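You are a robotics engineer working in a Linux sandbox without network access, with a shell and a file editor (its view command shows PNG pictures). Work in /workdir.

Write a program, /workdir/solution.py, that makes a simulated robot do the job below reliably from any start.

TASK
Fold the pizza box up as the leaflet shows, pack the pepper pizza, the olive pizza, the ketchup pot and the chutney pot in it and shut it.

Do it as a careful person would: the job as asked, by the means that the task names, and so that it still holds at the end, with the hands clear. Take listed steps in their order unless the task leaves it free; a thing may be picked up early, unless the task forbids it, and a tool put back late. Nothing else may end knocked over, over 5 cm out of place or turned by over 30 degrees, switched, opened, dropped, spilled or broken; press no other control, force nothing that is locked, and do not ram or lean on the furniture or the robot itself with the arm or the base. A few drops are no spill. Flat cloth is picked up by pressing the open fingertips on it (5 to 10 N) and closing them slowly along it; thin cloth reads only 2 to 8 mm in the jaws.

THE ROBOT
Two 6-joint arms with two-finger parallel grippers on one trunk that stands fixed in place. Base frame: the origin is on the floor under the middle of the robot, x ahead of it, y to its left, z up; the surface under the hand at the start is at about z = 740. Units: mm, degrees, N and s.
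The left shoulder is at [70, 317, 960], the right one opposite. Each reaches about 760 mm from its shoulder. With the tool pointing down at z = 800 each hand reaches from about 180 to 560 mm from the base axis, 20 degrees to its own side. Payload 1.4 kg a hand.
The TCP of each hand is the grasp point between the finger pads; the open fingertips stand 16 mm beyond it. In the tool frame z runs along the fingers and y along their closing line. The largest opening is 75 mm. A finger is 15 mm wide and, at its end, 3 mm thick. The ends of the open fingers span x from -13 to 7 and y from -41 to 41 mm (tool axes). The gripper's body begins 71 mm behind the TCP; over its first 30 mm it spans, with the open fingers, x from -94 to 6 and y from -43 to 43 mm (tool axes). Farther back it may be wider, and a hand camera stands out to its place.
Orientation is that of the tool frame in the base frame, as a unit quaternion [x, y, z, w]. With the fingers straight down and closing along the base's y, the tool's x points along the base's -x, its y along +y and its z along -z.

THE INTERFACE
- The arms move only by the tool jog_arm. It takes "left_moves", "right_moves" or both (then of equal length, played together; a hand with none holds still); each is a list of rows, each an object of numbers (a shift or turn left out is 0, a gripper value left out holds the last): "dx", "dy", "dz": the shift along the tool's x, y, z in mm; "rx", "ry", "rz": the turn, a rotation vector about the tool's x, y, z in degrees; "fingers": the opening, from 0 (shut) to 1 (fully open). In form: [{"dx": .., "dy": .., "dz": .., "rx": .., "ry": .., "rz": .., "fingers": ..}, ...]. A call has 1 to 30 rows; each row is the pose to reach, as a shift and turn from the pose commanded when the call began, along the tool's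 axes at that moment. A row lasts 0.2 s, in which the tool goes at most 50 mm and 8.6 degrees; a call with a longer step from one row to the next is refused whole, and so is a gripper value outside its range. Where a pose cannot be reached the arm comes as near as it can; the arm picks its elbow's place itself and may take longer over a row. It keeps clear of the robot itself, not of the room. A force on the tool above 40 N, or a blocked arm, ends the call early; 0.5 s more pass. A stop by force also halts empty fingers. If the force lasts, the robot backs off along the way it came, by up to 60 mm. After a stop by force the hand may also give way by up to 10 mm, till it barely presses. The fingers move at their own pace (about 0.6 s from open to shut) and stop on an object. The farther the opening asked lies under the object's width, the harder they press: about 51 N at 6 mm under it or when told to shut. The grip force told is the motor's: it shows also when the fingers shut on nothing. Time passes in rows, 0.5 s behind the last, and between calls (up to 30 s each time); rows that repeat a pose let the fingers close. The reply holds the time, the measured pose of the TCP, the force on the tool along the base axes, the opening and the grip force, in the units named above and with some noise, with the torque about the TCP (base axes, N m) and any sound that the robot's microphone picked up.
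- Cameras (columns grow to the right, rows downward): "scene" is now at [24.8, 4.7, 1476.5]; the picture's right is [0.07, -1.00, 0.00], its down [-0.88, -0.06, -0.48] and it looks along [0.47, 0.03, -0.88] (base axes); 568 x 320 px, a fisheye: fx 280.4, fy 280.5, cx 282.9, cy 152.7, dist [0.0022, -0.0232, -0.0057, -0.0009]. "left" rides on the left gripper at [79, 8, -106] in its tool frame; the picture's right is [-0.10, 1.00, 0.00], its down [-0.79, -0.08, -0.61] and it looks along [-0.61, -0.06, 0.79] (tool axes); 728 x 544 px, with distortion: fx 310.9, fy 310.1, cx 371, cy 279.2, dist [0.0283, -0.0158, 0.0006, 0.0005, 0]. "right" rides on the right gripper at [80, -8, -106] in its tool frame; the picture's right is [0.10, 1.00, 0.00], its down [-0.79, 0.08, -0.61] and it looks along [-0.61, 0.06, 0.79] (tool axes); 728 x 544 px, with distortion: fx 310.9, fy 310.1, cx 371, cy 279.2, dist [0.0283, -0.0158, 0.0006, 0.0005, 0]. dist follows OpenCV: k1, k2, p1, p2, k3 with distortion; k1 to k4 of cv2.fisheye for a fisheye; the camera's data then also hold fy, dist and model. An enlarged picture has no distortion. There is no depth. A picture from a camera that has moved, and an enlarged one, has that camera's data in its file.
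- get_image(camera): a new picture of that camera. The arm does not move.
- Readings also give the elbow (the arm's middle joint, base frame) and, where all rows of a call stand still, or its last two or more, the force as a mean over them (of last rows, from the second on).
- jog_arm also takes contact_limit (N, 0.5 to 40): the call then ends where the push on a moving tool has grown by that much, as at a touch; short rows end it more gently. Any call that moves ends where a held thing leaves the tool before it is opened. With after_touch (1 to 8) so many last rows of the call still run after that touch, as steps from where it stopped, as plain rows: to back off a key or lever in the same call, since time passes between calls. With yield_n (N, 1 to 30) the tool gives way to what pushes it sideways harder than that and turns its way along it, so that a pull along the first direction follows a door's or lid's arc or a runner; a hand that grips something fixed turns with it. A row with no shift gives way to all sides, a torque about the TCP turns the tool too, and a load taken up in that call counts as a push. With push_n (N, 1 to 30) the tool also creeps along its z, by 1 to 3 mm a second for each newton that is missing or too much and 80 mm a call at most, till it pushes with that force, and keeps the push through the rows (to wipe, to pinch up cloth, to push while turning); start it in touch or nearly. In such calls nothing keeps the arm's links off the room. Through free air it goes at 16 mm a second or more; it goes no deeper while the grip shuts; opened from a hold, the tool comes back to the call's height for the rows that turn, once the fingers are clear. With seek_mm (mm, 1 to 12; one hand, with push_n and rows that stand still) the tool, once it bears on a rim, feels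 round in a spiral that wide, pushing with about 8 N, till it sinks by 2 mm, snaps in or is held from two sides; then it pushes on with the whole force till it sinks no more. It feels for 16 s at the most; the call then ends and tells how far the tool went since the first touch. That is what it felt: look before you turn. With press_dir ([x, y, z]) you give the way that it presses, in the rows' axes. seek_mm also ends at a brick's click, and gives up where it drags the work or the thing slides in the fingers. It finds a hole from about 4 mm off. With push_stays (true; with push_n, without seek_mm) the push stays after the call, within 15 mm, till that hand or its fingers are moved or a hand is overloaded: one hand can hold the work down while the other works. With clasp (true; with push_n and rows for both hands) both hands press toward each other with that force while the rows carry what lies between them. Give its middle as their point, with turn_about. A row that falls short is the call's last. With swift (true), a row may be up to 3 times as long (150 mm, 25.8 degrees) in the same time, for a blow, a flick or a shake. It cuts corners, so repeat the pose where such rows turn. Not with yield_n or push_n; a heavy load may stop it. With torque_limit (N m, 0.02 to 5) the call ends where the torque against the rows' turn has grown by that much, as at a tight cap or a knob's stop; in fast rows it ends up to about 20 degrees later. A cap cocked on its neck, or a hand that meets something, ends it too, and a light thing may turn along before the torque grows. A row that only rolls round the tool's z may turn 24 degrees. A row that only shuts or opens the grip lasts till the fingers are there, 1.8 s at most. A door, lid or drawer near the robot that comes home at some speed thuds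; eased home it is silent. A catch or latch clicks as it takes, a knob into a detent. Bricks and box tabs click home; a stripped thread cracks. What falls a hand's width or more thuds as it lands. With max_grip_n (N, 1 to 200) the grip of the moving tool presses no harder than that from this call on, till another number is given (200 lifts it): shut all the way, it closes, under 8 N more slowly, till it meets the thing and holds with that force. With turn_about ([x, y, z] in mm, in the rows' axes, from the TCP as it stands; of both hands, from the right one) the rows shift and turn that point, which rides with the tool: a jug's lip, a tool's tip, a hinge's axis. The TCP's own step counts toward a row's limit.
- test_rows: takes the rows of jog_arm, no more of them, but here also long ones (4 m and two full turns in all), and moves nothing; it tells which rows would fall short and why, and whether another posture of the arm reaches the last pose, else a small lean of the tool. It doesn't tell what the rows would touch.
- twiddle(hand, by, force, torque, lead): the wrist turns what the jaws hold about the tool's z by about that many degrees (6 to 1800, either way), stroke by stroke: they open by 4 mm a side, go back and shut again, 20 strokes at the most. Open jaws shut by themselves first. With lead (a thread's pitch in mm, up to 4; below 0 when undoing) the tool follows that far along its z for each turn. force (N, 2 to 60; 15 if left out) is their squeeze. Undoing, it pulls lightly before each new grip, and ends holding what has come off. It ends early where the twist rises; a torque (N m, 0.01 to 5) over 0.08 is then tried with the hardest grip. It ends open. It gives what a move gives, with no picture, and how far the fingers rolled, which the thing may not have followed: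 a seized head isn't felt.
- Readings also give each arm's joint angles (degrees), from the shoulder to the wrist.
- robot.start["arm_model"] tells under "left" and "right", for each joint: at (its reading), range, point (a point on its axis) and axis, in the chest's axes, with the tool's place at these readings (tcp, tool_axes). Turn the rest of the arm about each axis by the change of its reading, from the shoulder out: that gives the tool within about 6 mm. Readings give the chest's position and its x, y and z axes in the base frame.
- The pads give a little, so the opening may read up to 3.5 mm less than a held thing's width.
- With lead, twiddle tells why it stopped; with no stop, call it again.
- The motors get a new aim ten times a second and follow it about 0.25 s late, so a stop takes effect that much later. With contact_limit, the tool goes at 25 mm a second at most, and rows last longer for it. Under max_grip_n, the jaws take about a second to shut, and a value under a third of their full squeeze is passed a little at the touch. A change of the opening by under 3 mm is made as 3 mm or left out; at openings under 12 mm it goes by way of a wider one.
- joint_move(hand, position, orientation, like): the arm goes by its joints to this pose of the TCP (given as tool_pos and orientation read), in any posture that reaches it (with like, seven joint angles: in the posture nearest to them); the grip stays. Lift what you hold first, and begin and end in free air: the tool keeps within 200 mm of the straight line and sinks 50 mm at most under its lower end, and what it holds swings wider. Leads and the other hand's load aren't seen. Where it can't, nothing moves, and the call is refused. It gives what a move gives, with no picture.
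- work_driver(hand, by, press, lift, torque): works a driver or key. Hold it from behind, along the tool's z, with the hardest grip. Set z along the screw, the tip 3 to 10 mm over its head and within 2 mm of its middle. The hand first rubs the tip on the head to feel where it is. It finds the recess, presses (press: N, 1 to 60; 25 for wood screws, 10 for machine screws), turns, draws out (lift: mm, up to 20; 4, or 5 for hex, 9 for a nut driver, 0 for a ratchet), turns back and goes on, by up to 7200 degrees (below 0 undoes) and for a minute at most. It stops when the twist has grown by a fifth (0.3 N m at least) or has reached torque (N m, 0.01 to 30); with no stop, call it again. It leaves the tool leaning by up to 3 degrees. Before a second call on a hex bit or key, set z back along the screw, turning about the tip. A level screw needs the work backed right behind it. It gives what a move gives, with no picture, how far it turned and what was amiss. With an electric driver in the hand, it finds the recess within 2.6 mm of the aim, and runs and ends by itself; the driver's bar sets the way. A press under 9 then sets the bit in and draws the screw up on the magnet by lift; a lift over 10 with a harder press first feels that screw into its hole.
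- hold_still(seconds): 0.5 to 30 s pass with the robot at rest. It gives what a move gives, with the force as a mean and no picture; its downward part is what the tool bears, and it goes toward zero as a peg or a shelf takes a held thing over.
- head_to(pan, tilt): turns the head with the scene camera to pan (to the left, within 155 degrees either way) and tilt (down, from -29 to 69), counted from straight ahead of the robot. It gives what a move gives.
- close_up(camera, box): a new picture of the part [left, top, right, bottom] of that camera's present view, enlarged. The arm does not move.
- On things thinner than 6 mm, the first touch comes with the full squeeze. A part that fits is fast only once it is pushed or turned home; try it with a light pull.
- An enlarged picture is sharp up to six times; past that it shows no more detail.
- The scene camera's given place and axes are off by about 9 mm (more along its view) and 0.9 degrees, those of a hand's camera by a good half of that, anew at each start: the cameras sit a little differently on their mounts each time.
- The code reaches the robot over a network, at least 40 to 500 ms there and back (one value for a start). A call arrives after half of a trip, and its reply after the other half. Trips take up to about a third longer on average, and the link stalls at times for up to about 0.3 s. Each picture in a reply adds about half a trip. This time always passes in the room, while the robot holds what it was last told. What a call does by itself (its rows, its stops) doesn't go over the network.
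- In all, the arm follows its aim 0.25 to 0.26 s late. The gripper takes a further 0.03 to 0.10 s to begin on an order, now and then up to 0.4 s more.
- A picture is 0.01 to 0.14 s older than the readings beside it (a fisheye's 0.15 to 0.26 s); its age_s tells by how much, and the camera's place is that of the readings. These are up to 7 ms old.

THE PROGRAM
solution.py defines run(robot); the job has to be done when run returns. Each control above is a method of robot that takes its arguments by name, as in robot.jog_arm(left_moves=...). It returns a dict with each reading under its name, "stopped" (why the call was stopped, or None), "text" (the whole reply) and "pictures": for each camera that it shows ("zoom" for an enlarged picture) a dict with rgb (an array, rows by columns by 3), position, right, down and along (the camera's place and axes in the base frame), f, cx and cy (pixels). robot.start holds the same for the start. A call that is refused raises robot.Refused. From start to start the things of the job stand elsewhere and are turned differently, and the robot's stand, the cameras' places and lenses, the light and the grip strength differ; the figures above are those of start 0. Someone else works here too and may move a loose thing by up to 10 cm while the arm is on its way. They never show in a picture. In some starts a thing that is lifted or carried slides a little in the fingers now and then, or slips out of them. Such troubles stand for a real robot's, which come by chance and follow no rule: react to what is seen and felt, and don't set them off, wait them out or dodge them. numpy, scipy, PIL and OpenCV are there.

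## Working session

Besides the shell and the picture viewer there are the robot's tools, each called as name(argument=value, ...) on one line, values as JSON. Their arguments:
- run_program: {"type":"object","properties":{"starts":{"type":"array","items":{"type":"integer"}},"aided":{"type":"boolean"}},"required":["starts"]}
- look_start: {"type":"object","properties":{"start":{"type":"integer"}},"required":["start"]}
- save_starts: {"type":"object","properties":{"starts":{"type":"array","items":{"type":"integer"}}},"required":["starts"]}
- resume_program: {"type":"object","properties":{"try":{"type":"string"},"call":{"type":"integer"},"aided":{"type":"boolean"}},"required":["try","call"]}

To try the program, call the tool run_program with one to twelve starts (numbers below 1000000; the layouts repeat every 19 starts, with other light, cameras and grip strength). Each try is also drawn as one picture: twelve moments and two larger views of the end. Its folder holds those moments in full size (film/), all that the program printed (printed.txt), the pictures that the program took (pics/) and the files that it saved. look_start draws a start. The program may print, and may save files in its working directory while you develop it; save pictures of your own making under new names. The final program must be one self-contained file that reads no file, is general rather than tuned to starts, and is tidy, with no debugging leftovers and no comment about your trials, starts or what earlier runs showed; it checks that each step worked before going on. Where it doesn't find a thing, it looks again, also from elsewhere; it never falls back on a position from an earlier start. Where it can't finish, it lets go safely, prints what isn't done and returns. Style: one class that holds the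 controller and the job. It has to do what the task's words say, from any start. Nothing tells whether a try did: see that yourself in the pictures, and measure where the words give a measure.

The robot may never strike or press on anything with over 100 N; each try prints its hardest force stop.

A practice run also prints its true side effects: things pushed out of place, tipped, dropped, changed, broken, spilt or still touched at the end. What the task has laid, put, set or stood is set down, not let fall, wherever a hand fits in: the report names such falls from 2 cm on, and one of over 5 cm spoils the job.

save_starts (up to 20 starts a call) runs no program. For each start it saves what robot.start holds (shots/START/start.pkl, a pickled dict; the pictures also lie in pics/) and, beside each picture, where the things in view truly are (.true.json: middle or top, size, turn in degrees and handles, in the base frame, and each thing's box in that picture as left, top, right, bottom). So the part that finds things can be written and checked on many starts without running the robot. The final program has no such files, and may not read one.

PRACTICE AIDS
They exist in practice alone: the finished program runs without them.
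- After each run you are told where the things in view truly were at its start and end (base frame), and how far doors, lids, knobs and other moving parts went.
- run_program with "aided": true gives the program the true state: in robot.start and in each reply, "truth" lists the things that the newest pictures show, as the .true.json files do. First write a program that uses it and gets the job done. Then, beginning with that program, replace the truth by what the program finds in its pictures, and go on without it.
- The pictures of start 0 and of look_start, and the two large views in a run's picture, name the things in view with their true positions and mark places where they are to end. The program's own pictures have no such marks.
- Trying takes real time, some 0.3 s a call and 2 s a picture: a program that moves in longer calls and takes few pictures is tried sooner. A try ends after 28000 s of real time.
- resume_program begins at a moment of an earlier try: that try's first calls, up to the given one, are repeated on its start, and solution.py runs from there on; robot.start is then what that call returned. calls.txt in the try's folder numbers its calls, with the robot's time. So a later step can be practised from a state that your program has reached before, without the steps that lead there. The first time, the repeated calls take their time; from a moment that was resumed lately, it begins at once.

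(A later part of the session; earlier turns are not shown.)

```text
truly, at the start (base frame, mm): pizza box middle [396.0, -22.0, 741.0], turned 149.0 degrees; pepper pizza middle [697.0, 324.0, 755.0], turned -9.0 degrees; pizza box inside top [395.0, -24.0, 743.0], turned 149.0 degrees; olive pizza middle [687.0, 239.0, 755.0], turned -5.0 degrees; ketchup pot middle [636.0, 136.0, 760.0], turned -7.0 degrees; chutney pot middle [712.0, 127.0, 760.0], turned -7.0 degrees; pizza box right back ear middle [225.0, -62.0, 741.0], turned to 0.0 degrees (shut 90.0, open 0.0); pizza box right side middle [287.0, 42.0, 741.0], turned to 0.0 degrees (shut 90.0, open 0.0); pizza box back wall middle [334.0, -127.0, 741.0], turned to -0.0 degrees (shut 90.0, open 0.0); pizza box right front ear middle [349.0, 148.0, 741.0], turned to -0.0 degrees (shut 90.0, open 0.0); pizza box right lid wing middle [172.0, -171.0, 741.0], turned to 0.0 degrees (shut 90.0, open 0.0); pizza box lid middle [274.0, -227.0, 741.0], turned to 0.0 degrees (shut 90.0, open 0.0); pizza box inner wall middle [486.0, 131.0, 741.0], turned to 0.0 degrees (shut 90.0, open 0.0); pizza box wall top middle [472.0, 107.0, 741.0], turned to -0.0 degrees (shut 90.0, open 0.0); pizza box front wall middle [458.0, 83.0, 741.0], turned to -0.0 degrees (shut 90.0, open 0.0); pizza box left back ear middle [443.0, -191.0, 741.0], turned to 0.0 degrees (shut 90.0, open 0.0)
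truly, at the end (base frame, mm): pizza box middle [375.0, 64.0, 742.0], turned 154.0 degrees; pepper pizza middle [704.0, 320.0, 755.0], turned -1.0 degrees; pizza box inside top [374.0, 63.0, 743.0], turned 154.0 degrees; olive pizza middle [705.0, 235.0, 755.0], turned 3.0 degrees; ketchup pot middle [667.0, 127.0, 760.0], turned 0.0 degrees; chutney pot middle [743.0, 127.0, 760.0], turned 0.0 degrees; pizza box lid flap middle [219.0, -250.0, 742.0], turned to 0.0 degrees (shut 90.0, open 0.0)
truly, parts that move: pizza box right back ear turns from 90 (shut) to 0 (open) degrees: 0 at the start, -9.7 to 0 on the way, -1 at the end; pizza box right side turns from 90 (shut) to 0 (open) degrees: 0 at the start, 0 to 141.3 on the way, 84.3 at the end; pizza box back wall turns from 90 (shut) to 0 (open) degrees: -0 at the start, -0.4 to 1 on the way, -0 at the end; pizza box right front ear turns from 90 (shut) to 0 (open) degrees: -0 at the start, -9.6 to 142.3 on the way, 84.8 at the end; pizza box right lid wing turns from 90 (shut) to 0 (open) degrees: 0 at the start, 0 to 0.1 on the way, 0 at the end; pizza box lid turns from 90 (shut) to 0 (open) degrees: 0 at the start, -0.1 to 0.2 on the way, -0 at the end; pizza box inner wall turns from 90 (shut) to 0 (open) degrees: 0 at the start, 0 to 122.4 on the way, 73.3 at the end; pizza box wall top turns from 90 (shut) to 0 (open) degrees: -0 at the start, -0 to 60.8 on the way, 34.4 at the end
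fold the right side: the arm was stopped: stopped in row 2 (right hand): the force on the tool passed its limit at 40 N (the readings are from after the stop); the commanded pose is now the measured one
lock the front wall: the arm was stopped: stopped in row 3 (left hand): the force on the tool passed its limit at 44 N (the readings are from after the stop); the commanded pose is now the measured one
Not done: lock the front wall; turn in the left back ear; turn in the right back ear; fold the flap; fold the left wing; fold the right wing; pack the pepper pizza; pack the olive pizza; pack the ketchup pot; pack the chutney pot; raise the back wall; shut the lid; press the lid home

start 26: the program ran to its end; ended at 1906 s after 1014 calls; force stops 8, the hardest at 209 N; side effects: none; picture: runs/080_start26/film.png
truly, at the start (base frame, mm): pizza box middle [432.0, -180.0, 741.0], turned 141.0 degrees; pepper pizza middle [371.0, 109.0, 755.0], turned 155.0 degrees; pizza box inside top [431.0, -182.0, 743.0], turned 141.0 degrees; olive pizza middle [405.0, 188.0, 755.0], turned 159.0 degrees; ketchup pot middle [482.0, 272.0, 760.0], turned 157.0 degrees; chutney pot middle [412.0, 302.0, 760.0], turned 157.0 degrees; pizza box right side middle [333.0, -101.0, 741.0], turned to 0.0 degrees (shut 90.0, open 0.0); pizza box right back ear middle [258.0, -196.0, 741.0], turned to 0.0 degrees (shut 90.0, open 0.0); serving tray middle [412.0, 205.0, 747.0], turned 157.0 degrees; pizza box right front ear middle [410.0, -6.0, 741.0], turned to 0.0 degrees (shut 90.0, open 0.0); pizza box back wall middle [356.0, -275.0, 741.0], turned to -0.0 degrees (shut 90.0, open 0.0); pizza box front wall middle [508.0, -85.0, 741.0], turned to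 -0.0 degrees (shut 90.0, open 0.0); pizza box right lid wing middle [190.0, -296.0, 741.0], turned to 0.0 degrees (shut 90.0, open 0.0); pizza box wall top middle [526.0, -63.0, 741.0], turned to -0.0 degrees (shut 90.0, open 0.0); pizza box inner wall middle [544.0, -42.0, 741.0], turned to -0.0 degrees (shut 90.0, open 0.0); pizza box lid middle [283.0, -366.0, 741.0], turned to -0.0 degrees (shut 90.0, open 0.0)
truly, at the end (base frame, mm): pizza box middle [397.0, -225.0, 741.0], turned 173.0 degrees; pepper pizza middle [371.0, 109.0, 755.0], turned 155.0 degrees; pizza box inside top [397.0, -227.0, 743.0], turned 173.0 degrees; olive pizza middle [405.0, 188.0, 755.0], turned 159.0 degrees; ketchup pot middle [482.0, 272.0, 760.0], turned 157.0 degrees; chutney pot middle [412.0, 302.0, 760.0], turned 157.0 degrees; pizza box right lid wing middle [253.0, -451.0, 742.0], turned to 0.0 degrees (shut 90.0, open 0.0); pizza box right back ear middle [279.0, -333.0, 766.0], turned to 1.3 degrees (shut 90.0, open 0.0); pizza box lid flap middle [356.0, -573.0, 742.0], turned to 0.0 degrees (shut 90.0, open 0.0); pizza box lid middle [369.0, -461.0, 742.0], turned to -0.0 degrees (shut 90.0, open 0.0); pizza box back wall middle [383.0, -346.0, 742.0], turned to 0.0 degrees (shut 90.0, open 0.0); pizza box right side middle [293.0, -213.0, 766.0], turned to 81.8 degrees (shut 90.0, open 0.0)
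truly, parts that move: pizza box right side turns from 90 (shut) to 0 (open) degrees: 0 at the start, 0 to 138.8 on the way, 81.8 at the end; pizza box right back ear turns from 90 (shut) to 0 (open) degrees: 0 at the start, -7.9 to 1.5 on the way, 1.3 at the end; pizza box right front ear turns from 90 (shut) to 0 (open) degrees: 0 at the start, -7.9 to 0 on the way, -0.4 at the end; pizza box back wall turns from 90 (shut) to 0 (open) degrees: -0 at the start, -0.8 to 0.1 on the way, 0 at the end; pizza box front wall turns from 90 (shut) to 0 (open) degrees: -0 at the start, -0 to 0.4 on the way, 0.1 at the end; pizza box right lid wing turns from 90 (shut) to 0 (open) degrees: 0 at the start, 0 to 0 on the way, 0 at the end; pizza box wall top turns from 90 (shut) to 0 (open) degrees: -0 at the start, -0 to -0 on the way, -0 at the end; pizza box inner wall turns from 90 (shut) to 0 (open) degrees: -0 at the start, -0 to -0 on the way, -0 at the end
fold the right side: the arm was stopped: stopped in row 3 (right hand): the force on the tool passed its limit at 46 N (the readings are from after the stop); the commanded pose is now the measured one
turn in the left front ear: the arm was stopped: stopped in row 2 (left hand): the force on the tool passed its limit at 110 N (the readings are from after the stop) (forearm on the other arm); the commanded pose is now the measured one
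see the box: the arm was stopped: left hand out of reach, approached as far as the arm can: row 1 (row 1: the arm would meet the other arm; short by 21.0 mm and 7.0 degrees)
turn in the left front ear: the arm was stopped: stopped in row 2 (left hand): the force on the tool passed its limit at 179 N (the readings are from after the stop) (forearm on the other arm); the commanded pose is now the measured one
turn in the left front ear: the arm was stopped: stopped in row 2 (left hand): the force on the tool passed its limit at 209 N (the readings are from after the stop) (forearm on the other arm); the commanded pose is now the measured one
turn in the left front ear: the arm was stopped: stopped in row 2 (left hand): the force on the tool passed its limit at 183 N (the readings are from after the stop) (forearm on the other arm); the commanded pose is now the measured one
turn in the left front ear: the arm was stopped: stopped in row 2 (left hand): the force on the tool passed its limit at 204 N (the readings are from after the stop) (forearm on the other arm); the commanded pose is now the measured one
turn in the left front ear: the arm was stopped: stopped in row 2 (left hand): the force on the tool passed its limit at 206 N (the readings are from after the stop) (forearm on the other arm); the commanded pose is now the measured one
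turn in the left front ear: the arm was stopped: stopped in row 2 (left hand): the force on the tool passed its limit at 166 N (the readings are from after the stop) (forearm on the other arm); the commanded pose is now the measured one
Not done: turn in the left front ear; turn in the right front ear; lock the front wall; turn in the left back ear; turn in the right back ear; fold the flap; fold the left wing; fold the right wing; pack the pepper pizza; pack the olive pizza; pack the ketchup pot; pack the chutney pot; raise the back wall; shut the lid; press the lid home

start 28: the program ran to its end; ended at 2273 s after 1165 calls; force stops 0; side effects: none; picture: runs/080_start28/film.png
truly, at the start (base frame, mm): pizza box middle [303.0, -124.0, 741.0], turned 148.0 degrees; pepper pizza middle [748.0, 64.0, 755.0], turned -127.0 degrees; pizza box inside top [302.0, -125.0, 743.0], turned 148.0 degrees; olive pizza middle [677.0, 113.0, 755.0], turned -123.0 degrees; ketchup pot middle [610.0, 206.0, 760.0], turned -125.0 degrees; chutney pot middle [567.0, 144.0, 760.0], turned -125.0 degrees; pizza box back wall middle [238.0, -227.0, 741.0], turned to -0.0 degrees (shut 90.0, open 0.0); pizza box left side middle [410.0, -191.0, 741.0], turned to 0.0 degrees (shut 90.0, open 0.0); pizza box right side middle [196.0, -56.0, 741.0], turned to 0.0 degrees (shut 90.0, open 0.0); pizza box front wall middle [368.0, -21.0, 741.0], turned to -0.0 degrees (shut 90.0, open 0.0); pizza box left back ear middle [346.0, -294.0, 741.0], turned to 0.0 degrees (shut 90.0, open 0.0); pizza box wall top middle [383.0, 3.0, 741.0], turned to -0.0 degrees (shut 90.0, open 0.0); pizza box right back ear middle [131.0, -159.0, 741.0], turned to 0.0 degrees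 (shut 90.0, open 0.0); pizza box right front ear middle [261.0, 47.0, 741.0], turned to -0.0 degrees (shut 90.0, open 0.0); pizza box left front ear middle [475.0, -87.0, 741.0], turned to -0.0 degrees (shut 90.0, open 0.0); pizza box inner wall middle [398.0, 27.0, 741.0], turned to 0.0 degrees (shut 90.0, open 0.0)
truly, at the end (base frame, mm): pizza box middle [369.0, 120.0, 742.0], turned 156.0 degrees; pepper pizza middle [748.0, 65.0, 755.0], turned -127.0 degrees; pizza box inside top [369.0, 119.0, 743.0], turned 156.0 degrees; olive pizza middle [678.0, 114.0, 755.0], turned -123.0 degrees; ketchup pot middle [611.0, 207.0, 760.0], turned -125.0 degrees; chutney pot middle [568.0, 145.0, 760.0], turned -125.0 degrees; pizza box lid flap middle [225.0, -199.0, 742.0], turned to 0.0 degrees (shut 90.0, open 0.0); box leaflet middle [468.0, -385.0, 873.0], turned -130.0 degrees; pizza box right front ear middle [340.0, 239.0, 770.0], turned to 85.7 degrees (shut 90.0, open 0.0)
truly, parts that move: pizza box back wall turns from 90 (shut) to 0 (open) degrees: -0 at the start, -1.2 to 1.2 on the way, -0 at the end; pizza box left side turns from 90 (shut) to 0 (open) degrees: 0 at the start, 0 to 139.8 on the way, 83 at the end; pizza box right side turns from 90 (shut) to 0 (open) degrees: 0 at the start, 0 to 139.1 on the way, 82.4 at the end; pizza box front wall turns from 90 (shut) to 0 (open) degrees: -0 at the start, -0 to 91.7 on the way, 52.5 at the end; pizza box left back ear turns from 90 (shut) to 0 (open) degrees: 0 at the start, -8.4 to 0 on the way, -0.8 at the end; pizza box wall top turns from 90 (shut) to 0 (open) degrees: -0 at the start, -0 to 60.8 on the way, 34.5 at the end; pizza box right back ear turns from 90 (shut) to 0 (open) degrees: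 0 at the start, -9.5 to 0.6 on the way, -1 at the end; pizza box right front ear turns from 90 (shut) to 0 (open) degrees: -0 at the start, -9.5 to 143.6 on the way, 85.7 at the end
Not done: lock the front wall; turn in the left back ear; turn in the right back ear; fold the flap; fold the left wing; fold the right wing; pack the pepper pizza; pack the olive pizza; pack the ketchup pot; pack the chutney pot; raise the back wall; shut the lid; press the lid home

start 29: the program ran to its end; ended at 2528 s after 1331 calls; force stops 0; side effects: none; picture: runs/080_start29/film.png
truly, at the start (base frame, mm): pizza box middle [283.0, -199.0, 741.0], turned 177.0 degrees; pepper pizza middle [404.0, 98.0, 755.0], turned 107.0 degrees; pizza box inside top [283.0, -201.0, 743.0], turned 177.0 degrees; olive pizza middle [485.0, 126.0, 755.0], turned 111.0 degrees; ketchup pot middle [599.0, 125.0, 760.0], turned 109.0 degrees; chutney pot middle [575.0, 197.0, 760.0], turned 109.0 degrees; pizza box left side middle [409.0, -207.0, 741.0], turned to 0.0 degrees (shut 90.0, open 0.0); pizza box front wall middle [290.0, -78.0, 741.0], turned to -0.0 degrees (shut 90.0, open 0.0); pizza box left front ear middle [416.0, -85.0, 741.0], turned to -0.0 degrees (shut 90.0, open 0.0); pizza box back wall middle [276.0, -321.0, 741.0], turned to -0.0 degrees (shut 90.0, open 0.0); pizza box left back ear middle [402.0, -328.0, 741.0], turned to 0.0 degrees (shut 90.0, open 0.0); pizza box inner wall middle [293.0, -22.0, 741.0], turned to 0.0 degrees (shut 90.0, open 0.0); pizza box wall top middle [292.0, -50.0, 741.0], turned to -0.0 degrees (shut 90.0, open 0.0); pizza box right side middle [156.0, -192.0, 741.0], turned to -0.0 degrees (shut 90.0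, open 0.0); serving tray middle [502.0, 132.0, 747.0], turned 109.0 degrees; pizza box right front ear middle [164.0, -70.0, 741.0], turned to -0.0 degrees (shut 90.0, open 0.0)
truly, at the end (base frame, mm): pizza box middle [398.0, -187.0, 742.0], turned 156.0 degrees; pepper pizza middle [404.0, 98.0, 755.0], turned 107.0 degrees; pizza box inside top [397.0, -189.0, 743.0], turned 156.0 degrees; olive pizza middle [485.0, 126.0, 755.0], turned 111.0 degrees; ketchup pot middle [599.0, 125.0, 760.0], turned 109.0 degrees; chutney pot middle [575.0, 197.0, 760.0], turned 109.0 degrees; pizza box lid flap middle [258.0, -508.0, 742.0], turned to 0.0 degrees (shut 90.0, open 0.0); pizza box right lid wing middle [194.0, -362.0, 742.0], turned to 0.3 degrees (shut 90.0, open 0.0); pizza box lid middle [302.0, -406.0, 741.0], turned to -0.0 degrees (shut 90.0, open 0.0); blue t-shirt middle [413.0, 549.0, 772.0], its own corners (two of the hem, then the upper outer ends) [[334.0, 545.0, 741.0], [406.0, 553.0, 741.0], [462.0, 451.0, 741.0], [358.0, 626.0, 741.0]], the middle of its top edge [497.0, 527.0, 745.0], 20% lying open; pizza box right back ear middle [253.0, -256.0, 766.0], turned to -0.9 degrees (shut 90.0, open 0.0); pizza box left lid wing middle [408.0, -455.0, 742.0], turned to 0.1 degrees (shut 90.0, open 0.0); pizza box back wall middle [349.0, -299.0, 741.0], turned to -0.0 degrees (shut 90.0, open 0.0); pizza box left back ear middle [445.0, -340.0, 766.0], turned to -0.8 degrees (shut 90.0, open 0.0)
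truly, parts that move: pizza box left side turns from 90 (shut) to 0 (open) degrees: 0 at the start, 0 to 141 on the way, 82.7 at the end; pizza box front wall turns from 90 (shut) to 0 (open) degrees: -0 at the start, -0 to 95.6 on the way, 53.8 at the end; pizza box left front ear turns from 90 (shut) to 0 (open) degrees: -0 at the start, -10.2 to 141 on the way, 84 at the end; pizza box back wall turns from 90 (shut) to 0 (open) degrees: -0 at the start, -1.7 to 0.7 on the way, -0 at the end; pizza box left back ear turns from 90 (shut) to 0 (open) degrees: 0 at the start, -10.5 to 0 on the way, -0.8 at the end; pizza box inner wall turns from 90 (shut) to 0 (open) degrees: 0 at the start, 0 to 121.9 on the way, 73.2 at the end; pizza box wall top turns from 90 (shut) to 0 (open) degrees: -0 at the start, -0 to 60.8 on the way, 34.5 at the end; pizza box right side turns from 90 (shut) to 0 (open) degrees: -0 at the start, -0 to 140.2 on the way, 83 at the end
turn in the left front ear: the arm was stopped: left hand out of reach, approached as far as the arm can: row 1 (row 1: the arm would meet the other arm; short by 31.0 mm and 1.0 degrees)
see the box: no free way for the left arm
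see the box: no free way for the left arm
Not done: lock the front wall; turn in the left back ear; turn in the right back ear; fold the flap; fold the left wing; fold the right wing; pack the pepper pizza; pack the olive pizza; pack the ketchup pot; pack the chutney pot; raise the back wall; shut the lid; press the lid home

start 30: the program ran to its end; ended at 2383 s after 1272 calls; force stops 0; side effects: none; picture: runs/080_start30/film.png
truly, at the start (base frame, mm): pizza box middle [323.0, -77.0, 741.0], turned 136.0 degrees; pepper pizza middle [721.0, 257.0, 755.0], turned -62.0 degrees; pizza box inside top [321.0, -78.0, 743.0], turned 136.0 degrees; olive pizza middle [647.0, 214.0, 755.0], turned -58.0 degrees; ketchup pot middle [534.0, 192.0, 760.0], turned -60.0 degrees; chutney pot middle [573.0, 126.0, 760.0], turned -60.0 degrees; pizza box back wall middle [238.0, -165.0, 741.0], turned to -0.0 degrees (shut 90.0, open 0.0); pizza box left side middle [414.0, -165.0, 741.0], turned to 0.0 degrees (shut 90.0, open 0.0); pizza box right side middle [232.0, 11.0, 741.0], turned to 0.0 degrees (shut 90.0, open 0.0); pizza box front wall middle [407.0, 10.0, 741.0], turned to -0.0 degrees (shut 90.0, open 0.0); pizza box left back ear middle [329.0, -252.0, 741.0], turned to 0.0 degrees (shut 90.0, open 0.0); pizza box right front ear middle [317.0, 99.0, 741.0], turned to -0.0 degrees (shut 90.0, open 0.0); pizza box wall top middle [427.0, 31.0, 741.0], turned to -0.0 degrees (shut 90.0, open 0.0); pizza box left front ear middle [499.0, -77.0, 741.0], turned to -0.0 degrees (shut 90.0, open 0.0); pizza box inner wall middle [447.0, 51.0, 741.0], turned to 0.0 degrees (shut 90.0, open 0.0); pizza box lid middle [157.0, -248.0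, 741.0], turned to 0.0 degrees (shut 90.0, open 0.0)
truly, at the end (base frame, mm): pizza box middle [366.0, -86.0, 742.0], turned 139.0 degrees; pepper pizza middle [721.0, 258.0, 755.0], turned -62.0 degrees; pizza box inside top [365.0, -87.0, 743.0], turned 139.0 degrees; olive pizza middle [647.0, 215.0, 755.0], turned -58.0 degrees; ketchup pot middle [535.0, 194.0, 760.0], turned -60.0 degrees; chutney pot middle [573.0, 128.0, 760.0], turned -60.0 degrees; pizza box lid flap middle [139.0, -352.0, 742.0], turned to 0.0 degrees (shut 90.0, open 0.0); pizza box left lid wing middle [298.0, -345.0, 742.0], turned to 0.2 degrees (shut 90.0, open 0.0); pizza box lid middle [212.0, -267.0, 741.0], turned to 0.0 degrees (shut 90.0, open 0.0); pizza box right lid wing middle [121.0, -194.0, 742.0], turned to 0.0 degrees (shut 90.0, open 0.0)
truly, parts that move: pizza box back wall turns from 90 (shut) to 0 (open) degrees: -0 at the start, -1.3 to 0.4 on the way, -0 at the end; pizza box left side turns from 90 (shut) to 0 (open) degrees: 0 at the start, 0 to 141.5 on the way, 83.6 at the end; pizza box right side turns from 90 (shut) to 0 (open) degrees: 0 at the start, 0 to 141.1 on the way, 83.5 at the end; pizza box front wall turns from 90 (shut) to 0 (open) degrees: -0 at the start, -0 to 93.4 on the way, 52.5 at the end; pizza box left back ear turns from 90 (shut) to 0 (open) degrees: 0 at the start, -10.9 to 0.5 on the way, 0.4 at the end; pizza box right front ear turns from 90 (shut) to 0 (open) degrees: -0 at the start, -11 to 144.1 on the way, 85.9 at the end; pizza box wall top turns from 90 (shut) to 0 (open) degrees: -0 at the start, -0 to 60.7 on the way, 34.4 at the end; pizza box left front ear turns from 90 (shut) to 0 (open) degrees: -0 at the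 start, -10.6 to 130.7 on the way, 82.5 at the end
fold the left side: the arm was stopped: left hand out of reach, approached as far as the arm can: row 1 (row 1: the arm would meet the robot's body; short by 26.0 mm and 6.0 degrees)
Not done: lock the front wall; turn in the left back ear; turn in the right back ear; fold the flap; fold the left wing; fold the right wing; pack the pepper pizza; pack the olive pizza; pack the ketchup pot; pack the chutney pot; raise the back wall; shut the lid; press the lid home

start 31: the program ran to its end; ended at 2819 s after 1562 calls; force stops 2, the hardest at 40 N; side effects: none; picture: runs/080_start31/film.png
truly, at the start (base frame, mm): pizza box middle [360.0, -79.0, 741.0], turned 134.0 degrees; pepper pizza middle [713.0, -39.0, 755.0], turned -149.0 degrees; pizza box inside top [359.0, -80.0, 743.0], turned 134.0 degrees; olive pizza middle [666.0, 33.0, 755.0], turned -145.0 degrees; ketchup pot middle [638.0, 144.0, 760.0], turned -147.0 degrees; chutney pot middle [575.0, 102.0, 760.0], turned -147.0 degrees; pizza box back wall middle [273.0, -164.0, 741.0], turned to -0.0 degrees (shut 90.0, open 0.0); pizza box right front ear middle [359.0, 97.0, 741.0], turned to -0.0 degrees (shut 90.0, open 0.0); pizza box left back ear middle [362.0, -254.0, 741.0], turned to 0.0 degrees (shut 90.0, open 0.0); pizza box right back ear middle [185.0, -73.0, 741.0], turned to 0.0 degrees (shut 90.0, open 0.0); pizza box right side middle [272.0, 12.0, 741.0], turned to 0.0 degrees (shut 90.0, open 0.0); pizza box left side middle [449.0, -169.0, 741.0], turned to 0.0 degrees (shut 90.0, open 0.0); pizza box lid middle [190.0, -246.0, 741.0], turned to 0.0 degrees (shut 90.0, open 0.0); pizza box front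 wall middle [447.0, 6.0, 741.0], turned to -0.0 degrees (shut 90.0, open 0.0); pizza box left lid wing middle [269.0, -331.0, 741.0], turned to 0.0 degrees (shut 90.0, open 0.0); pizza box right lid wing middle [106.0, -165.0, 741.0], turned to 0.0 degrees (shut 90.0, open 0.0)
truly, at the end (base frame, mm): pizza box middle [386.0, 18.0, 741.0], turned 174.0 degrees; box leaflet middle [515.0, -414.0, 873.0], turned -140.0 degrees
truly, parts that move: pizza box back wall turns from 90 (shut) to 0 (open) degrees: -0 at the start, -0.8 to 90.8 on the way, 87.6 at the end; pizza box right front ear turns from 90 (shut) to 0 (open) degrees: -0 at the start, -65.8 to 144 on the way, 89.6 at the end; pizza box left back ear turns from 90 (shut) to 0 (open) degrees: 0 at the start, -14.5 to 143.7 on the way, 89.5 at the end; pizza box right back ear turns from 90 (shut) to 0 (open) degrees: 0 at the start, -68.5 to 143.5 on the way, 89.6 at the end; pizza box right side turns from 90 (shut) to 0 (open) degrees: 0 at the start, 0 to 159 on the way, 89.5 at the end; pizza box left side turns from 90 (shut) to 0 (open) degrees: 0 at the start, 0 to 143.1 on the way, 89.9 at the end; pizza box lid turns from 90 (shut) to 0 (open) degrees: 0 at the start, -0.1 to 94.2 on the way, 94.2 at the end; pizza box front wall turns from 90 (shut) to 0 (open) degrees: -0 at the start, -0 to 91.2 on the way, 89.5 at the end
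fold the right side: the arm was stopped: stopped in row 4 (right hand): the force on the tool passed its limit at 40 N (the readings are from after the stop); the commanded pose is now the measured one
raise the back wall: the arm was stopped: stopped in row 9 (right hand): the force on the tool passed its limit at 40 N (the readings are from after the stop); the commanded pose is now the measured one
The box is folded, packed and shut.

start 33: the program ran to its end; ended at 1858 s after 1040 calls; force stops 1, the hardest at 42 N; side effects: none; picture: runs/080_start33/film.png
truly, at the start (base frame, mm): pizza box middle [387.0, -235.0, 741.0], turned 176.0 degrees; pepper pizza middle [515.0, 113.0, 755.0], turned -111.0 degrees; pizza box inside top [387.0, -237.0, 743.0], turned 176.0 degrees; olive pizza middle [434.0, 141.0, 755.0], turned -107.0 degrees; ketchup pot middle [344.0, 212.0, 760.0], turned -109.0 degrees; chutney pot middle [320.0, 140.0, 760.0], turned -109.0 degrees; pizza box right front ear middle [269.0, -104.0, 741.0], turned to -0.0 degrees (shut 90.0, open 0.0); pizza box front wall middle [395.0, -113.0, 741.0], turned to -0.0 degrees (shut 90.0, open 0.0); pizza box wall top middle [397.0, -85.0, 741.0], turned to -0.0 degrees (shut 90.0, open 0.0); pizza box inner wall middle [399.0, -57.0, 741.0], turned to 0.0 degrees (shut 90.0, open 0.0); pizza box right side middle [260.0, -226.0, 741.0], turned to -0.0 degrees (shut 90.0, open 0.0); serving tray middle [417.0, 147.0, 747.0], turned -109.0 degrees; pizza box left front ear middle [521.0, -121.0, 741.0], turned to -0.0 degrees (shut 90.0, open 0.0); pizza box right back ear middle [252.0, -347.0, 741.0], turned to 0.0 degrees (shut 90.0, open 0.0); pizza box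 left side middle [513.0, -244.0, 741.0], turned to 0.0 degrees (shut 90.0, open 0.0); pizza box back wall middle [378.0, -356.0, 741.0], turned to -0.0 degrees (shut 90.0, open 0.0)
truly, at the end (base frame, mm): pizza box middle [379.0, -181.0, 742.0], turned 173.0 degrees; pepper pizza middle [515.0, 113.0, 755.0], turned -111.0 degrees; pizza box inside top [378.0, -182.0, 743.0], turned 173.0 degrees; olive pizza middle [434.0, 141.0, 755.0], turned -107.0 degrees; ketchup pot middle [344.0, 212.0, 760.0], turned -109.0 degrees; chutney pot middle [320.0, 140.0, 760.0], turned -109.0 degrees; pizza box right lid wing middle [233.0, -406.0, 742.0], turned to 0.2 degrees (shut 90.0, open 0.0); pizza box lid flap middle [336.0, -528.0, 742.0], turned to 0.1 degrees (shut 90.0, open 0.0); pizza box lid middle [349.0, -417.0, 741.0], turned to 0.0 degrees (shut 90.0, open 0.0); pizza box right back ear middle [259.0, -288.0, 766.0], turned to -0.5 degrees (shut 90.0, open 0.0); pizza box back wall middle [364.0, -301.0, 741.0], turned to -0.0 degrees (shut 90.0, open 0.0); pizza box left lid wing middle [465.0, -435.0, 742.0], turned to 0.0 degrees (shut 90.0, open 0.0)
truly, parts that move: pizza box right front ear turns from 90 (shut) to 0 (open) degrees: -0 at the start, -3.4 to 143.3 on the way, 84.8 at the end; pizza box front wall turns from 90 (shut) to 0 (open) degrees: -0 at the start, -0 to 95.9 on the way, 53.7 at the end; pizza box wall top turns from 90 (shut) to 0 (open) degrees: -0 at the start, -0 to 61 on the way, 34.4 at the end; pizza box inner wall turns from 90 (shut) to 0 (open) degrees: 0 at the start, 0 to 122.2 on the way, 72.8 at the end; pizza box right side turns from 90 (shut) to 0 (open) degrees: -0 at the start, -0 to 136.8 on the way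, 81.1 at the end; pizza box left front ear turns from 90 (shut) to 0 (open) degrees: -0 at the start, -4.6 to 132.1 on the way, 80.1 at the end; pizza box right back ear turns from 90 (shut) to 0 (open) degrees: 0 at the start, -3.4 to 0.7 on the way, -0.5 at the end; pizza box left side turns from 90 (shut) to 0 (open) degrees: 0 at the start, 0 to 138.1 on the way, 79.8 at the end
fold the right side: the arm was stopped: stopped in row 3 (right hand): the arm was blocked (hand on something outside); the commanded pose is now the measured one
lock the front wall: the arm was stopped: stopped in row 3 (left hand): the force on the tool passed its limit at 42 N (the readings are from after the stop); the commanded pose is now the measured one
Not done: lock the front wall; turn in the left back ear; turn in the right back ear; fold the flap; fold the left wing; fold the right wing; pack the pepper pizza; pack the olive pizza; pack the ketchup pot; pack the chutney pot; raise the back wall; shut the lid; press the lid home

start 36: the program ran to its end; ended at 2984 s after 1609 calls; force stops 2, the hardest at 44 N; side effects: box goods was pushed out of place; picture: runs/080_start36/film.png
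truly, at the start (base frame, mm): pizza box middle [436.0, -300.0, 741.0], turned 150.0 degrees; pepper pizza middle [511.0, 205.0, 755.0], turned 0.0 degrees; pizza box inside top [435.0, -301.0, 743.0], turned 150.0 degrees; olive pizza middle [514.0, 119.0, 755.0], turned 4.0 degrees; ketchup pot middle [479.0, 10.0, 760.0], turned 2.0 degrees; chutney pot middle [555.0, 13.0, 760.0], turned 2.0 degrees; pizza box right side middle [326.0, -236.0, 741.0], turned to 0.0 degrees (shut 90.0, open 0.0); pizza box right front ear middle [388.0, -130.0, 741.0], turned to -0.0 degrees (shut 90.0, open 0.0); pizza box right back ear middle [266.0, -341.0, 741.0], turned to 0.0 degrees (shut 90.0, open 0.0); pizza box front wall middle [497.0, -194.0, 741.0], turned to -0.0 degrees (shut 90.0, open 0.0); blue t-shirt middle [513.0, 449.0, 772.0], its own corners (two of the hem, then the upper outer ends) [[434.0, 445.0, 741.0], [506.0, 453.0, 741.0], [562.0, 351.0, 741.0], [458.0, 526.0, 741.0]], the middle of its top edge [597.0, 427.0, 745.0], 20% lying open; pizza box wall top middle [511.0, -170.0, 741.0], turned to -0.0 degrees (shut 90.0, open 0.0); pizza box inner wall middle [525.0, -146.0, 741.0], turned to 0.0 degrees (shut 90.0, open 0.0); pizza box back wall middle [375.0, -405.0, 741.0], turned to -0.0 degrees (shut 90.0, open 0.0); pizza box left side middle [546.0, -363.0, 741.0], turned to 0.0 degrees (shut 90.0, open 0.0); pizza box right lid wing middle [214.0, -450.0, 741.0], turned to 0.0 degrees (shut 90.0, open 0.0)
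truly, at the end (base frame, mm): pizza box middle [374.0, -160.0, 742.0], turned -160.0 degrees; pepper pizza middle [528.0, 227.0, 755.0], turned 14.0 degrees; pizza box inside top [374.0, -161.0, 743.0], turned -160.0 degrees; olive pizza middle [552.0, 145.0, 755.0], turned 18.0 degrees; ketchup pot middle [544.0, 30.0, 760.0], turned 15.0 degrees; chutney pot middle [617.0, 50.0, 760.0], turned 15.0 degrees; pizza box right lid wing middle [345.0, -427.0, 742.0], turned to 0.4 degrees (shut 90.0, open 0.0); pizza box right back ear middle [315.0, -309.0, 766.0], turned to -1.0 degrees (shut 90.0, open 0.0); pizza box right side middle [274.0, -195.0, 766.0], turned to 80.8 degrees (shut 90.0, open 0.0); pizza box lid middle [453.0, -384.0, 741.0], turned to -0.0 degrees (shut 90.0, open 0.0)
truly, parts that move: pizza box right side turns from 90 (shut) to 0 (open) degrees: 0 at the start, 0 to 136.4 on the way, 80.8 at the end; pizza box right front ear turns from 90 (shut) to 0 (open) degrees: -0 at the start, -3.5 to 144.1 on the way, 85.9 at the end; pizza box right back ear turns from 90 (shut) to 0 (open) degrees: 0 at the start, -3.5 to 0 on the way, -1 at the end; pizza box front wall turns from 90 (shut) to 0 (open) degrees: -0 at the start, -0 to 95.5 on the way, 43.8 at the end; pizza box wall top turns from 90 (shut) to 0 (open) degrees: -0 at the start, -0 to 60.8 on the way, 34.5 at the end; pizza box inner wall turns from 90 (shut) to 0 (open) degrees: 0 at the start, -1.5 to 124.3 on the way, 72.9 at the end; pizza box back wall turns from 90 (shut) to 0 (open) degrees: -0 at the start, -1.6 to 1.7 on the way, -0 at the end; pizza box left side turns from 90 (shut) to 0 (open) degrees: 0 at the start, 0 to 140.5 on the way, 83.9 at the end
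fold the right side: the arm was stopped: stopped in row 6 (right hand): the force on the tool passed its limit at 44 N (the readings are from after the stop); the commanded pose is now the measured one
Not done: lock the front wall; turn in the left back ear; turn in the right back ear; fold the flap; fold the left wing; fold the right wing; pack the pepper pizza; pack the olive pizza; pack the ketchup pot; pack the chutney pot; raise the back wall; shut the lid; press the lid home

start 37: the program ran to its end; ended at 2108 s after 1188 calls; force stops 1, the hardest at 40 N; side effects: none; picture: runs/080_start37/film.png
truly, at the start (base frame, mm): pizza box middle [361.0, -158.0, 741.0], turned 115.0 degrees; pepper pizza middle [542.0, 107.0, 755.0], turned 107.0 degrees; pizza box inside top [360.0, -159.0, 743.0], turned 115.0 degrees; olive pizza middle [623.0, 135.0, 755.0], turned 111.0 degrees; ketchup pot middle [738.0, 135.0, 760.0], turned 109.0 degrees; chutney pot middle [713.0, 206.0, 760.0], turned 109.0 degrees; pizza box right back ear middle [198.0, -95.0, 741.0], turned to 0.0 degrees (shut 90.0, open 0.0); pizza box right side middle [307.0, -43.0, 741.0], turned to 0.0 degrees (shut 90.0, open 0.0); pizza box back wall middle [251.0, -210.0, 741.0], turned to -0.0 degrees (shut 90.0, open 0.0); pizza box right lid wing middle [93.0, -155.0, 741.0], turned to 0.0 degrees (shut 90.0, open 0.0); pizza box right front ear middle [419.0, 8.0, 741.0], turned to -0.0 degrees (shut 90.0, open 0.0); pizza box lid middle [145.0, -259.0, 741.0], turned to -0.0 degrees (shut 90.0, open 0.0); pizza box front wall middle [471.0, -107.0, 741.0], turned to -0.0 degrees (shut 90.0, open 0.0); pizza box wall top middle [497.0, -95.0, 741.0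], turned to -0.0 degrees (shut 90.0, open 0.0); pizza box left back ear middle [305.0, -324.0, 741.0], turned to 0.0 degrees (shut 90.0, open 0.0); pizza box left side middle [415.0, -273.0, 741.0], turned to 0.0 degrees (shut 90.0, open 0.0)
truly, at the end (base frame, mm): pizza box middle [361.0, -150.0, 742.0], turned 144.0 degrees; pepper pizza middle [542.0, 110.0, 755.0], turned 107.0 degrees; pizza box inside top [360.0, -152.0, 743.0], turned 144.0 degrees; olive pizza middle [624.0, 137.0, 755.0], turned 111.0 degrees; ketchup pot middle [738.0, 136.0, 760.0], turned 109.0 degrees; chutney pot middle [714.0, 208.0, 760.0], turned 109.0 degrees; pizza box lid flap middle [153.0, -432.0, 742.0], turned to 0.0 degrees (shut 90.0, open 0.0); pizza box lid middle [219.0, -342.0, 741.0], turned to 0.0 degrees (shut 90.0, open 0.0); pizza box left lid wing middle [311.0, -414.0, 742.0], turned to 0.1 degrees (shut 90.0, open 0.0); pizza box left back ear middle [374.0, -310.0, 766.0], turned to -3.9 degrees (shut 90.0, open 0.0); pizza box back wall middle [289.0, -248.0, 741.0], turned to -0.0 degrees (shut 90.0, open 0.0); pizza box right back ear middle [204.0, -185.0, 766.0], turned to -0.9 degrees (shut 90.0, open 0.0)
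truly, parts that move: pizza box right back ear turns from 90 (shut) to 0 (open) degrees: 0 at the start, -8 to 0 on the way, -0.9 at the end; pizza box right side turns from 90 (shut) to 0 (open) degrees: 0 at the start, 0 to 139.3 on the way, 82.5 at the end; pizza box back wall turns from 90 (shut) to 0 (open) degrees: -0 at the start, -0.9 to 1.1 on the way, -0 at the end; pizza box right lid wing turns from 90 (shut) to 0 (open) degrees: 0 at the start, 0 to 0.1 on the way, 0 at the end; pizza box right front ear turns from 90 (shut) to 0 (open) degrees: -0 at the start, -8 to 143.6 on the way, 85.6 at the end; pizza box lid turns from 90 (shut) to 0 (open) degrees: -0 at the start, -0.1 to -0 on the way, 0 at the end; pizza box front wall turns from 90 (shut) to 0 (open) degrees: -0 at the start, -0 to 94.5 on the way, 53.4 at the end; pizza box wall top turns from 90 (shut) to 0 (open) degrees: -0 at the start, -0 to 60.9 on the way, 34.4 at the end
fold the right side: the arm was stopped: stopped in row 4 (right hand): the force on the tool passed its limit at 40 N (the readings are from after the stop); the commanded pose is now the measured one
Not done: lock the front wall; turn in the left back ear; turn in the right back ear; fold the flap; fold the left wing; fold the right wing; pack the pepper pizza; pack the olive pizza; pack the ketchup pot; pack the chutney pot; raise the back wall; shut the lid; press the lid home
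```

```bash
cd /workdir
python tmp/sk.py 080 side | cut -c1-330; tmp/g 080_start28 0 330 'over|dwell|to 1[3-5]' 150 | head -24
```

```text
start19  | LS l0: 0>/0 0>/0 0>/0 0>/0 0>/0 0>/0 0>/16 =0 | LS l0: 0>/0 0>/2 2>/2 2>/2 2>/2 2>/17s9 3>/18s9 5>/32 =12 | LS l0: 12>/54 25>/68 31>/87s19 45>/134 69>P137/137s16 =70 | LS l13: 70>P137/137s9 72>P135/138 76>P137/137 76>P137/137 80>P140/140 83>P138/138 =82 | RS r0: 0>/0 0>/0 0>/0 =0 | RS r0: =0 | RS r0: 0>/44 17>/50 23>/
start20  | LS r0: 0>/27 10>/46s10 20>/58 27>/68 32>/127 =67 | LS r0: 85~65>P137/139s24 69>P140/140s16 =71 | LS r0: 71>P140/140s16 76>P137/139 75>P140/140 =74 | LS r0: 85>P143/151s13 83>P145/148 =82 | RS r0: 0>/17 6>/16 7>/25 8>/26 12>/49 21>/58 26>/67s10 34>/128 =67 | RS r0: 67>P132/135s10 65>P137/137s10 69>P135/137s10 67>P137/1
start21  | RS r13: 0>/40 17>/61 29>/66 32>/134 71>P135/135s9 67>P136/136s9 70>P136/136 =69 | LS r0: 0>/16 7>/34s16 12>/46s11 =20 | LS r0: 20>/57 26>/58 28>/73s23 =38 | LS r0: 38>/135s13 72>P128/134s28 =69 | LS r0: =77 | LS r0: 77>P136/136s16 70>P138/138s20 =73 | LS r0: 85>P138/138s17 71>P136/139s21 =75 | LS r0: 86>P140/140s21 75
start24  | RS r0: 0>/16 0>/0 0>/46 20>/56 25~33>/68! =32 | RS r0: 32>/130 67~59>/135 74~67>P133/134 68>P135/135 74>P137/137 73>P135/135 74>P138/138 74>P139/139s12 =73 | RS r0: 73>P139/139s9 75>P135/137 76>P134/138 77>P137/137 74>P138/138 76>P137/137 77>P133/138 =77 | RS r0: 77>P136/140 77>P135/137 74>P138/138 77>P136/136 74>P139
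start26  | RS r0: 0>/0 0>/0s10 0>/18 6>/43 18>/55 25>/66 31>/127 66~57>/133 =74 | RS r0: 84~74>P134/134 65>P136/136s13 70>P133/135s11 =73 | LS r0: 0>/28s10 13>/49 21>/61 28>/56 28>/74s27 =38 | LS r0: 38>/130 68>P137/139s15 72>P136/138s13 =74 | RS r0: 73>P138/138s10 73>P135/136 69>P138/138s11 72>P137/137s12 =72 | LS r0: =74 | LS 
start28  | LS r0: 0>/29 8>/32s9 11>/35 13>/47 =20 | LS r0: 20>/61 27>/63 30>/125 65>P139/139s19 72>P138/138s9 =68 | LS r0: 68>P136/136 71>P137/137 72>P139/139 74>P138/138 =75 | LS r13: 75>P130/137 81>P138/138 78>P136/136 =78 | LS r13: =78 | RS r0: 0>/0 0>/0 0>/17 3>/3 3>/18 11>/30 13>/42 18>/55 =25 | RS r0: 25>/63 30>/128 68>P13
start29  | LS r0: 0>/16 4>/4 4>/33s16 13>/44s15 =18 | LS r0: 18>/62 29>/68 33>/130 68>P138/138s16 67>P140/140s14 =77 | RS r0: 0>/0 0>/0 0>/30 12>/51 23>/62 28>/78s11 40>/127 68>P136/136s9 =64 | RS r0: 64>P136/136s10 67>P134/135s18 70>P135/137 =71 | RS r0: 71>P136/136s10 70>P134/136s14 73>P136/136 70>P135/135s9 =71 | RS r13: 71>P
start30  | LS r0: 0>/16 2>/19 3>/31 13>/54 23>/67 31>/135 68>P137/137s11 66>P138/138s12 =70 | LS r0: 70>P138/138s13 73>P138/138s11 75>P137/139s10 =74 | LS r0: 74>P137/137 76>P139/139s10 76>P137/137 77>P137/137 =77 | LS l0: 77>P139/139s14 83>/140! =84 | RS r0: 0>/28 11>/50 21>/63 29>/129 68>P137/137 66>P138/138s9 72>P140/140s10 =
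start31  | RS r0: 0>/43 18>/61 29>/70 33>/135 70>P139/139s10 71>P136/138! =82 | RS r0: 82>P132/140 75>P141/143 79>P142/142 =79 | RS r0: 79>P137/140 77>P138/142 =79 | RS r0: 79>P145/159 =95 | LS r0: 0>/43 19>/63 30>/70 34>/115s16 62>P130/136s11 62>P137/137s11 =68 | LS r0: 68>P137/137s14 71>P137/140s14 =75 | LS r0: 75>P138/138 74>
start33  | LS r0: 0>/14 0>/0 0>/15 0>/0 0>/16 5>/15s12 =6 | LS r0: 6>/6 6>/39s17 16>/53s10 =24 | LS r0: 24>/68 32>/128s13 68>P138/138s19 =71 | LS r0: =79 | RS r0: 0>/46 20>/64 29>/66 31>/131 66>P132/132s13 62>P128/134 64>P134/134 66>P134/134 =68 | RS r13: 68>P136/136 67>P135/135 71>P135/135s15 =68 | RS r13: 68>P137/137s15 74>P12
start36  | LS r0: 0>/0 0>/0 0>/0 0>/3 3>/28s16 8>/42s13 18>/48s11 =22 | RS r0: 0>/0 0>/0 0>/15 =4 | RS r0: 4>/47 20>/58 26>/59 28~35>/79s13 38~48>/127 65>P130/134s16 63>P128/131s11 =69 | LS r0: 22>/61 28>/69s20 36>/68s16 =37 | RS r0: 83>P131/136s15 68>P135/135s12 =69 | LS r0: 36>/135 70>P138/138s16 71>P140/140s21 =73 | LS r0: 73
start37  | RS r0: 0>/0 0>/14 0>/0 0>/0 0>/30 12>/41 16>/54 26>/63 =29 | RS r0: 29>/71s13 38>/127 64>P133/136 71>P135/138 71>P138/138s10 =71 | RS r0: 71>P138/138 72>P138/138 76>P138/138 75>P135/138! =82 | LS r-13: 0>/0 0>/0 0>/0 0>/0s14 0>/0 0>/0s22 =0 | LS r0: 0>/0s18 0>/16 2>/17 3>/19 4>/4 4>/4 =5 | LS r0: 5>/33s10 14>/53 23>/7
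47 to 14 t10 w62 r [-88 28.3 0.9] F [-3.5 0.2 20.9] w 61.0 g 16.9 LS=16 box[305 -125 148]
140 to 130 t43 w21 r [-81.3 -4.8 1.2] F [-4.9 -1.7 16.4] w 19.4 g 0.0 LS=121 box[275 -108 150]
141 to 140 t44 w18 r [-81.1 -5 1 ] F [-5.7 0.8 17.8] w 15.7 g 0.1 LS=125 box[275 -108 150]
154 to 153 t38 w19 r [-64.2 1.3 2.2] F [-3 -3.1 12.4] w 17.9 g 6.6 LS=139 LBE=-6 LFE=-6 box[271 -107 151]
155 to 154 t38 w18 r [-64.9 1.6 1.5] F [-1.6 -1.4 14.9] w 17.8 g 5.9 LBE=-8 LFE=-8 box[271 -107 151]
156 over 22 19 felt 160 from 157 r25 r [-80.4 2.5 11.4] F [-4.8 -0.5 14.2] w 17.8 g 5.0 box[271 -107 151]
157 over 4 19 felt 158 from 157 r25 r [-84.2 3 12.4] F [-2.7 0.2 21.4] w 18.5 g 9.8 LS=129 LBE=-1 LFE=-1 box[271 -107 151]
158 over -2 17 felt 158 from 157 r25 r [-84.8 4.9 12.2] F [-3.1 0.1 23.5] w 18.7 g 10.8 LS=124 box[271 -107 151]
159 over -2 22 felt 160 from 157 r25 r [-84.2 5.3 11.4] F [-2.4 1.2 26.6] w 19.0 g 11.7 box[271 -107 151]
160 over -2 27 felt 165 from 157 r25 r [-83.3 6.2 9.6] F [-6 1.9 27.2] w 19.0 g 12.4 box[271 -107 151]
161 dwell r [-83 6.1 9.7] F [-6.3 1.5 27.8] w 19.0 g 12.7 box[271 -106 151]
176 to 137 t41 w28 r [-62.6 -1 1.3] F [-0.5 2 19.7] w 24.1 g 0.1 LS=135 box[259 -101 152]
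177 to 154 t37 w20 r [-68.1 -1.9 2.6] F [-2.5 -0.6 11.5] w 17.5 g 5.6 LS=138 LBE=-4 LFE=-4 box[259 -101 152]
178 over 22 19 felt 162 from 157 r28 r [-84.5 -1.4 11.4] F [-5.4 -0.6 10.2] w 17.4 g 5.6 box[259 -101 152]
179 over 4 19 felt 161 from 157 r28 r [-89.4 -0.8 12 ] F [-2.5 2.2 16.5] w 17.6 g 5.9 LS=126 LBE=-1 LFE=-1 box[258 -100 152]
181 over -2 17 felt 180 from 157 r28 r [-70 -7.5 2.5] F [2 4.1 1.7] w 16.6 g 0.1 LS=82 box[228 -84 156]
182 dwell r [-69.6 -7 2.4] F [1.9 2 2.3] w 16.6 g 0.1 box[228 -84 156]
199 to 134 t42 w29 r [-64.1 -62.2 1.6] F [-1 0.3 20.9] w 26.9 g 0.2 LS=127 box[253 -93 153]
200 to 154 t37 w19 r [-69.1 -61.9 2.3] F [0.1 -3.7 13.8] w 18.2 g 3.5 LS=136 LBE=-3 LFE=-3 box[253 -93 153]
201 over 22 19 felt 165 from 157 r27 r [-86 -62.2 10.5] F [-3 0.5 12.3] w 18.4 g 4.8 box[253 -93 153]
202 over 4 19 felt 179 from 157 r27 r [-78.4 -66.4 4.3] F [0.5 4.7 8.1] w 17.8 g 0.2 LS=95 LBE=-1 LFE=-1 box[237 -86 155]
203 over -2 17 felt 180 from 157 r27 r [-75.4 -67.2 2.3] F [2.4 6.6 2.7] w 17.8 g 0.0 LS=88 box[234 -84 156]
204 dwell r [-74.2 -67.3 2.5] F [0.6 3.3 3.3] w 17.8 g 0.2 box[233 -84 156]
216 to 136 t42 w28 r [-62.1 -62.1 1.4] F [0.8 3.1 24.6] w 26.4 g 0.1 LS=132 box[250 -89 153]
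```

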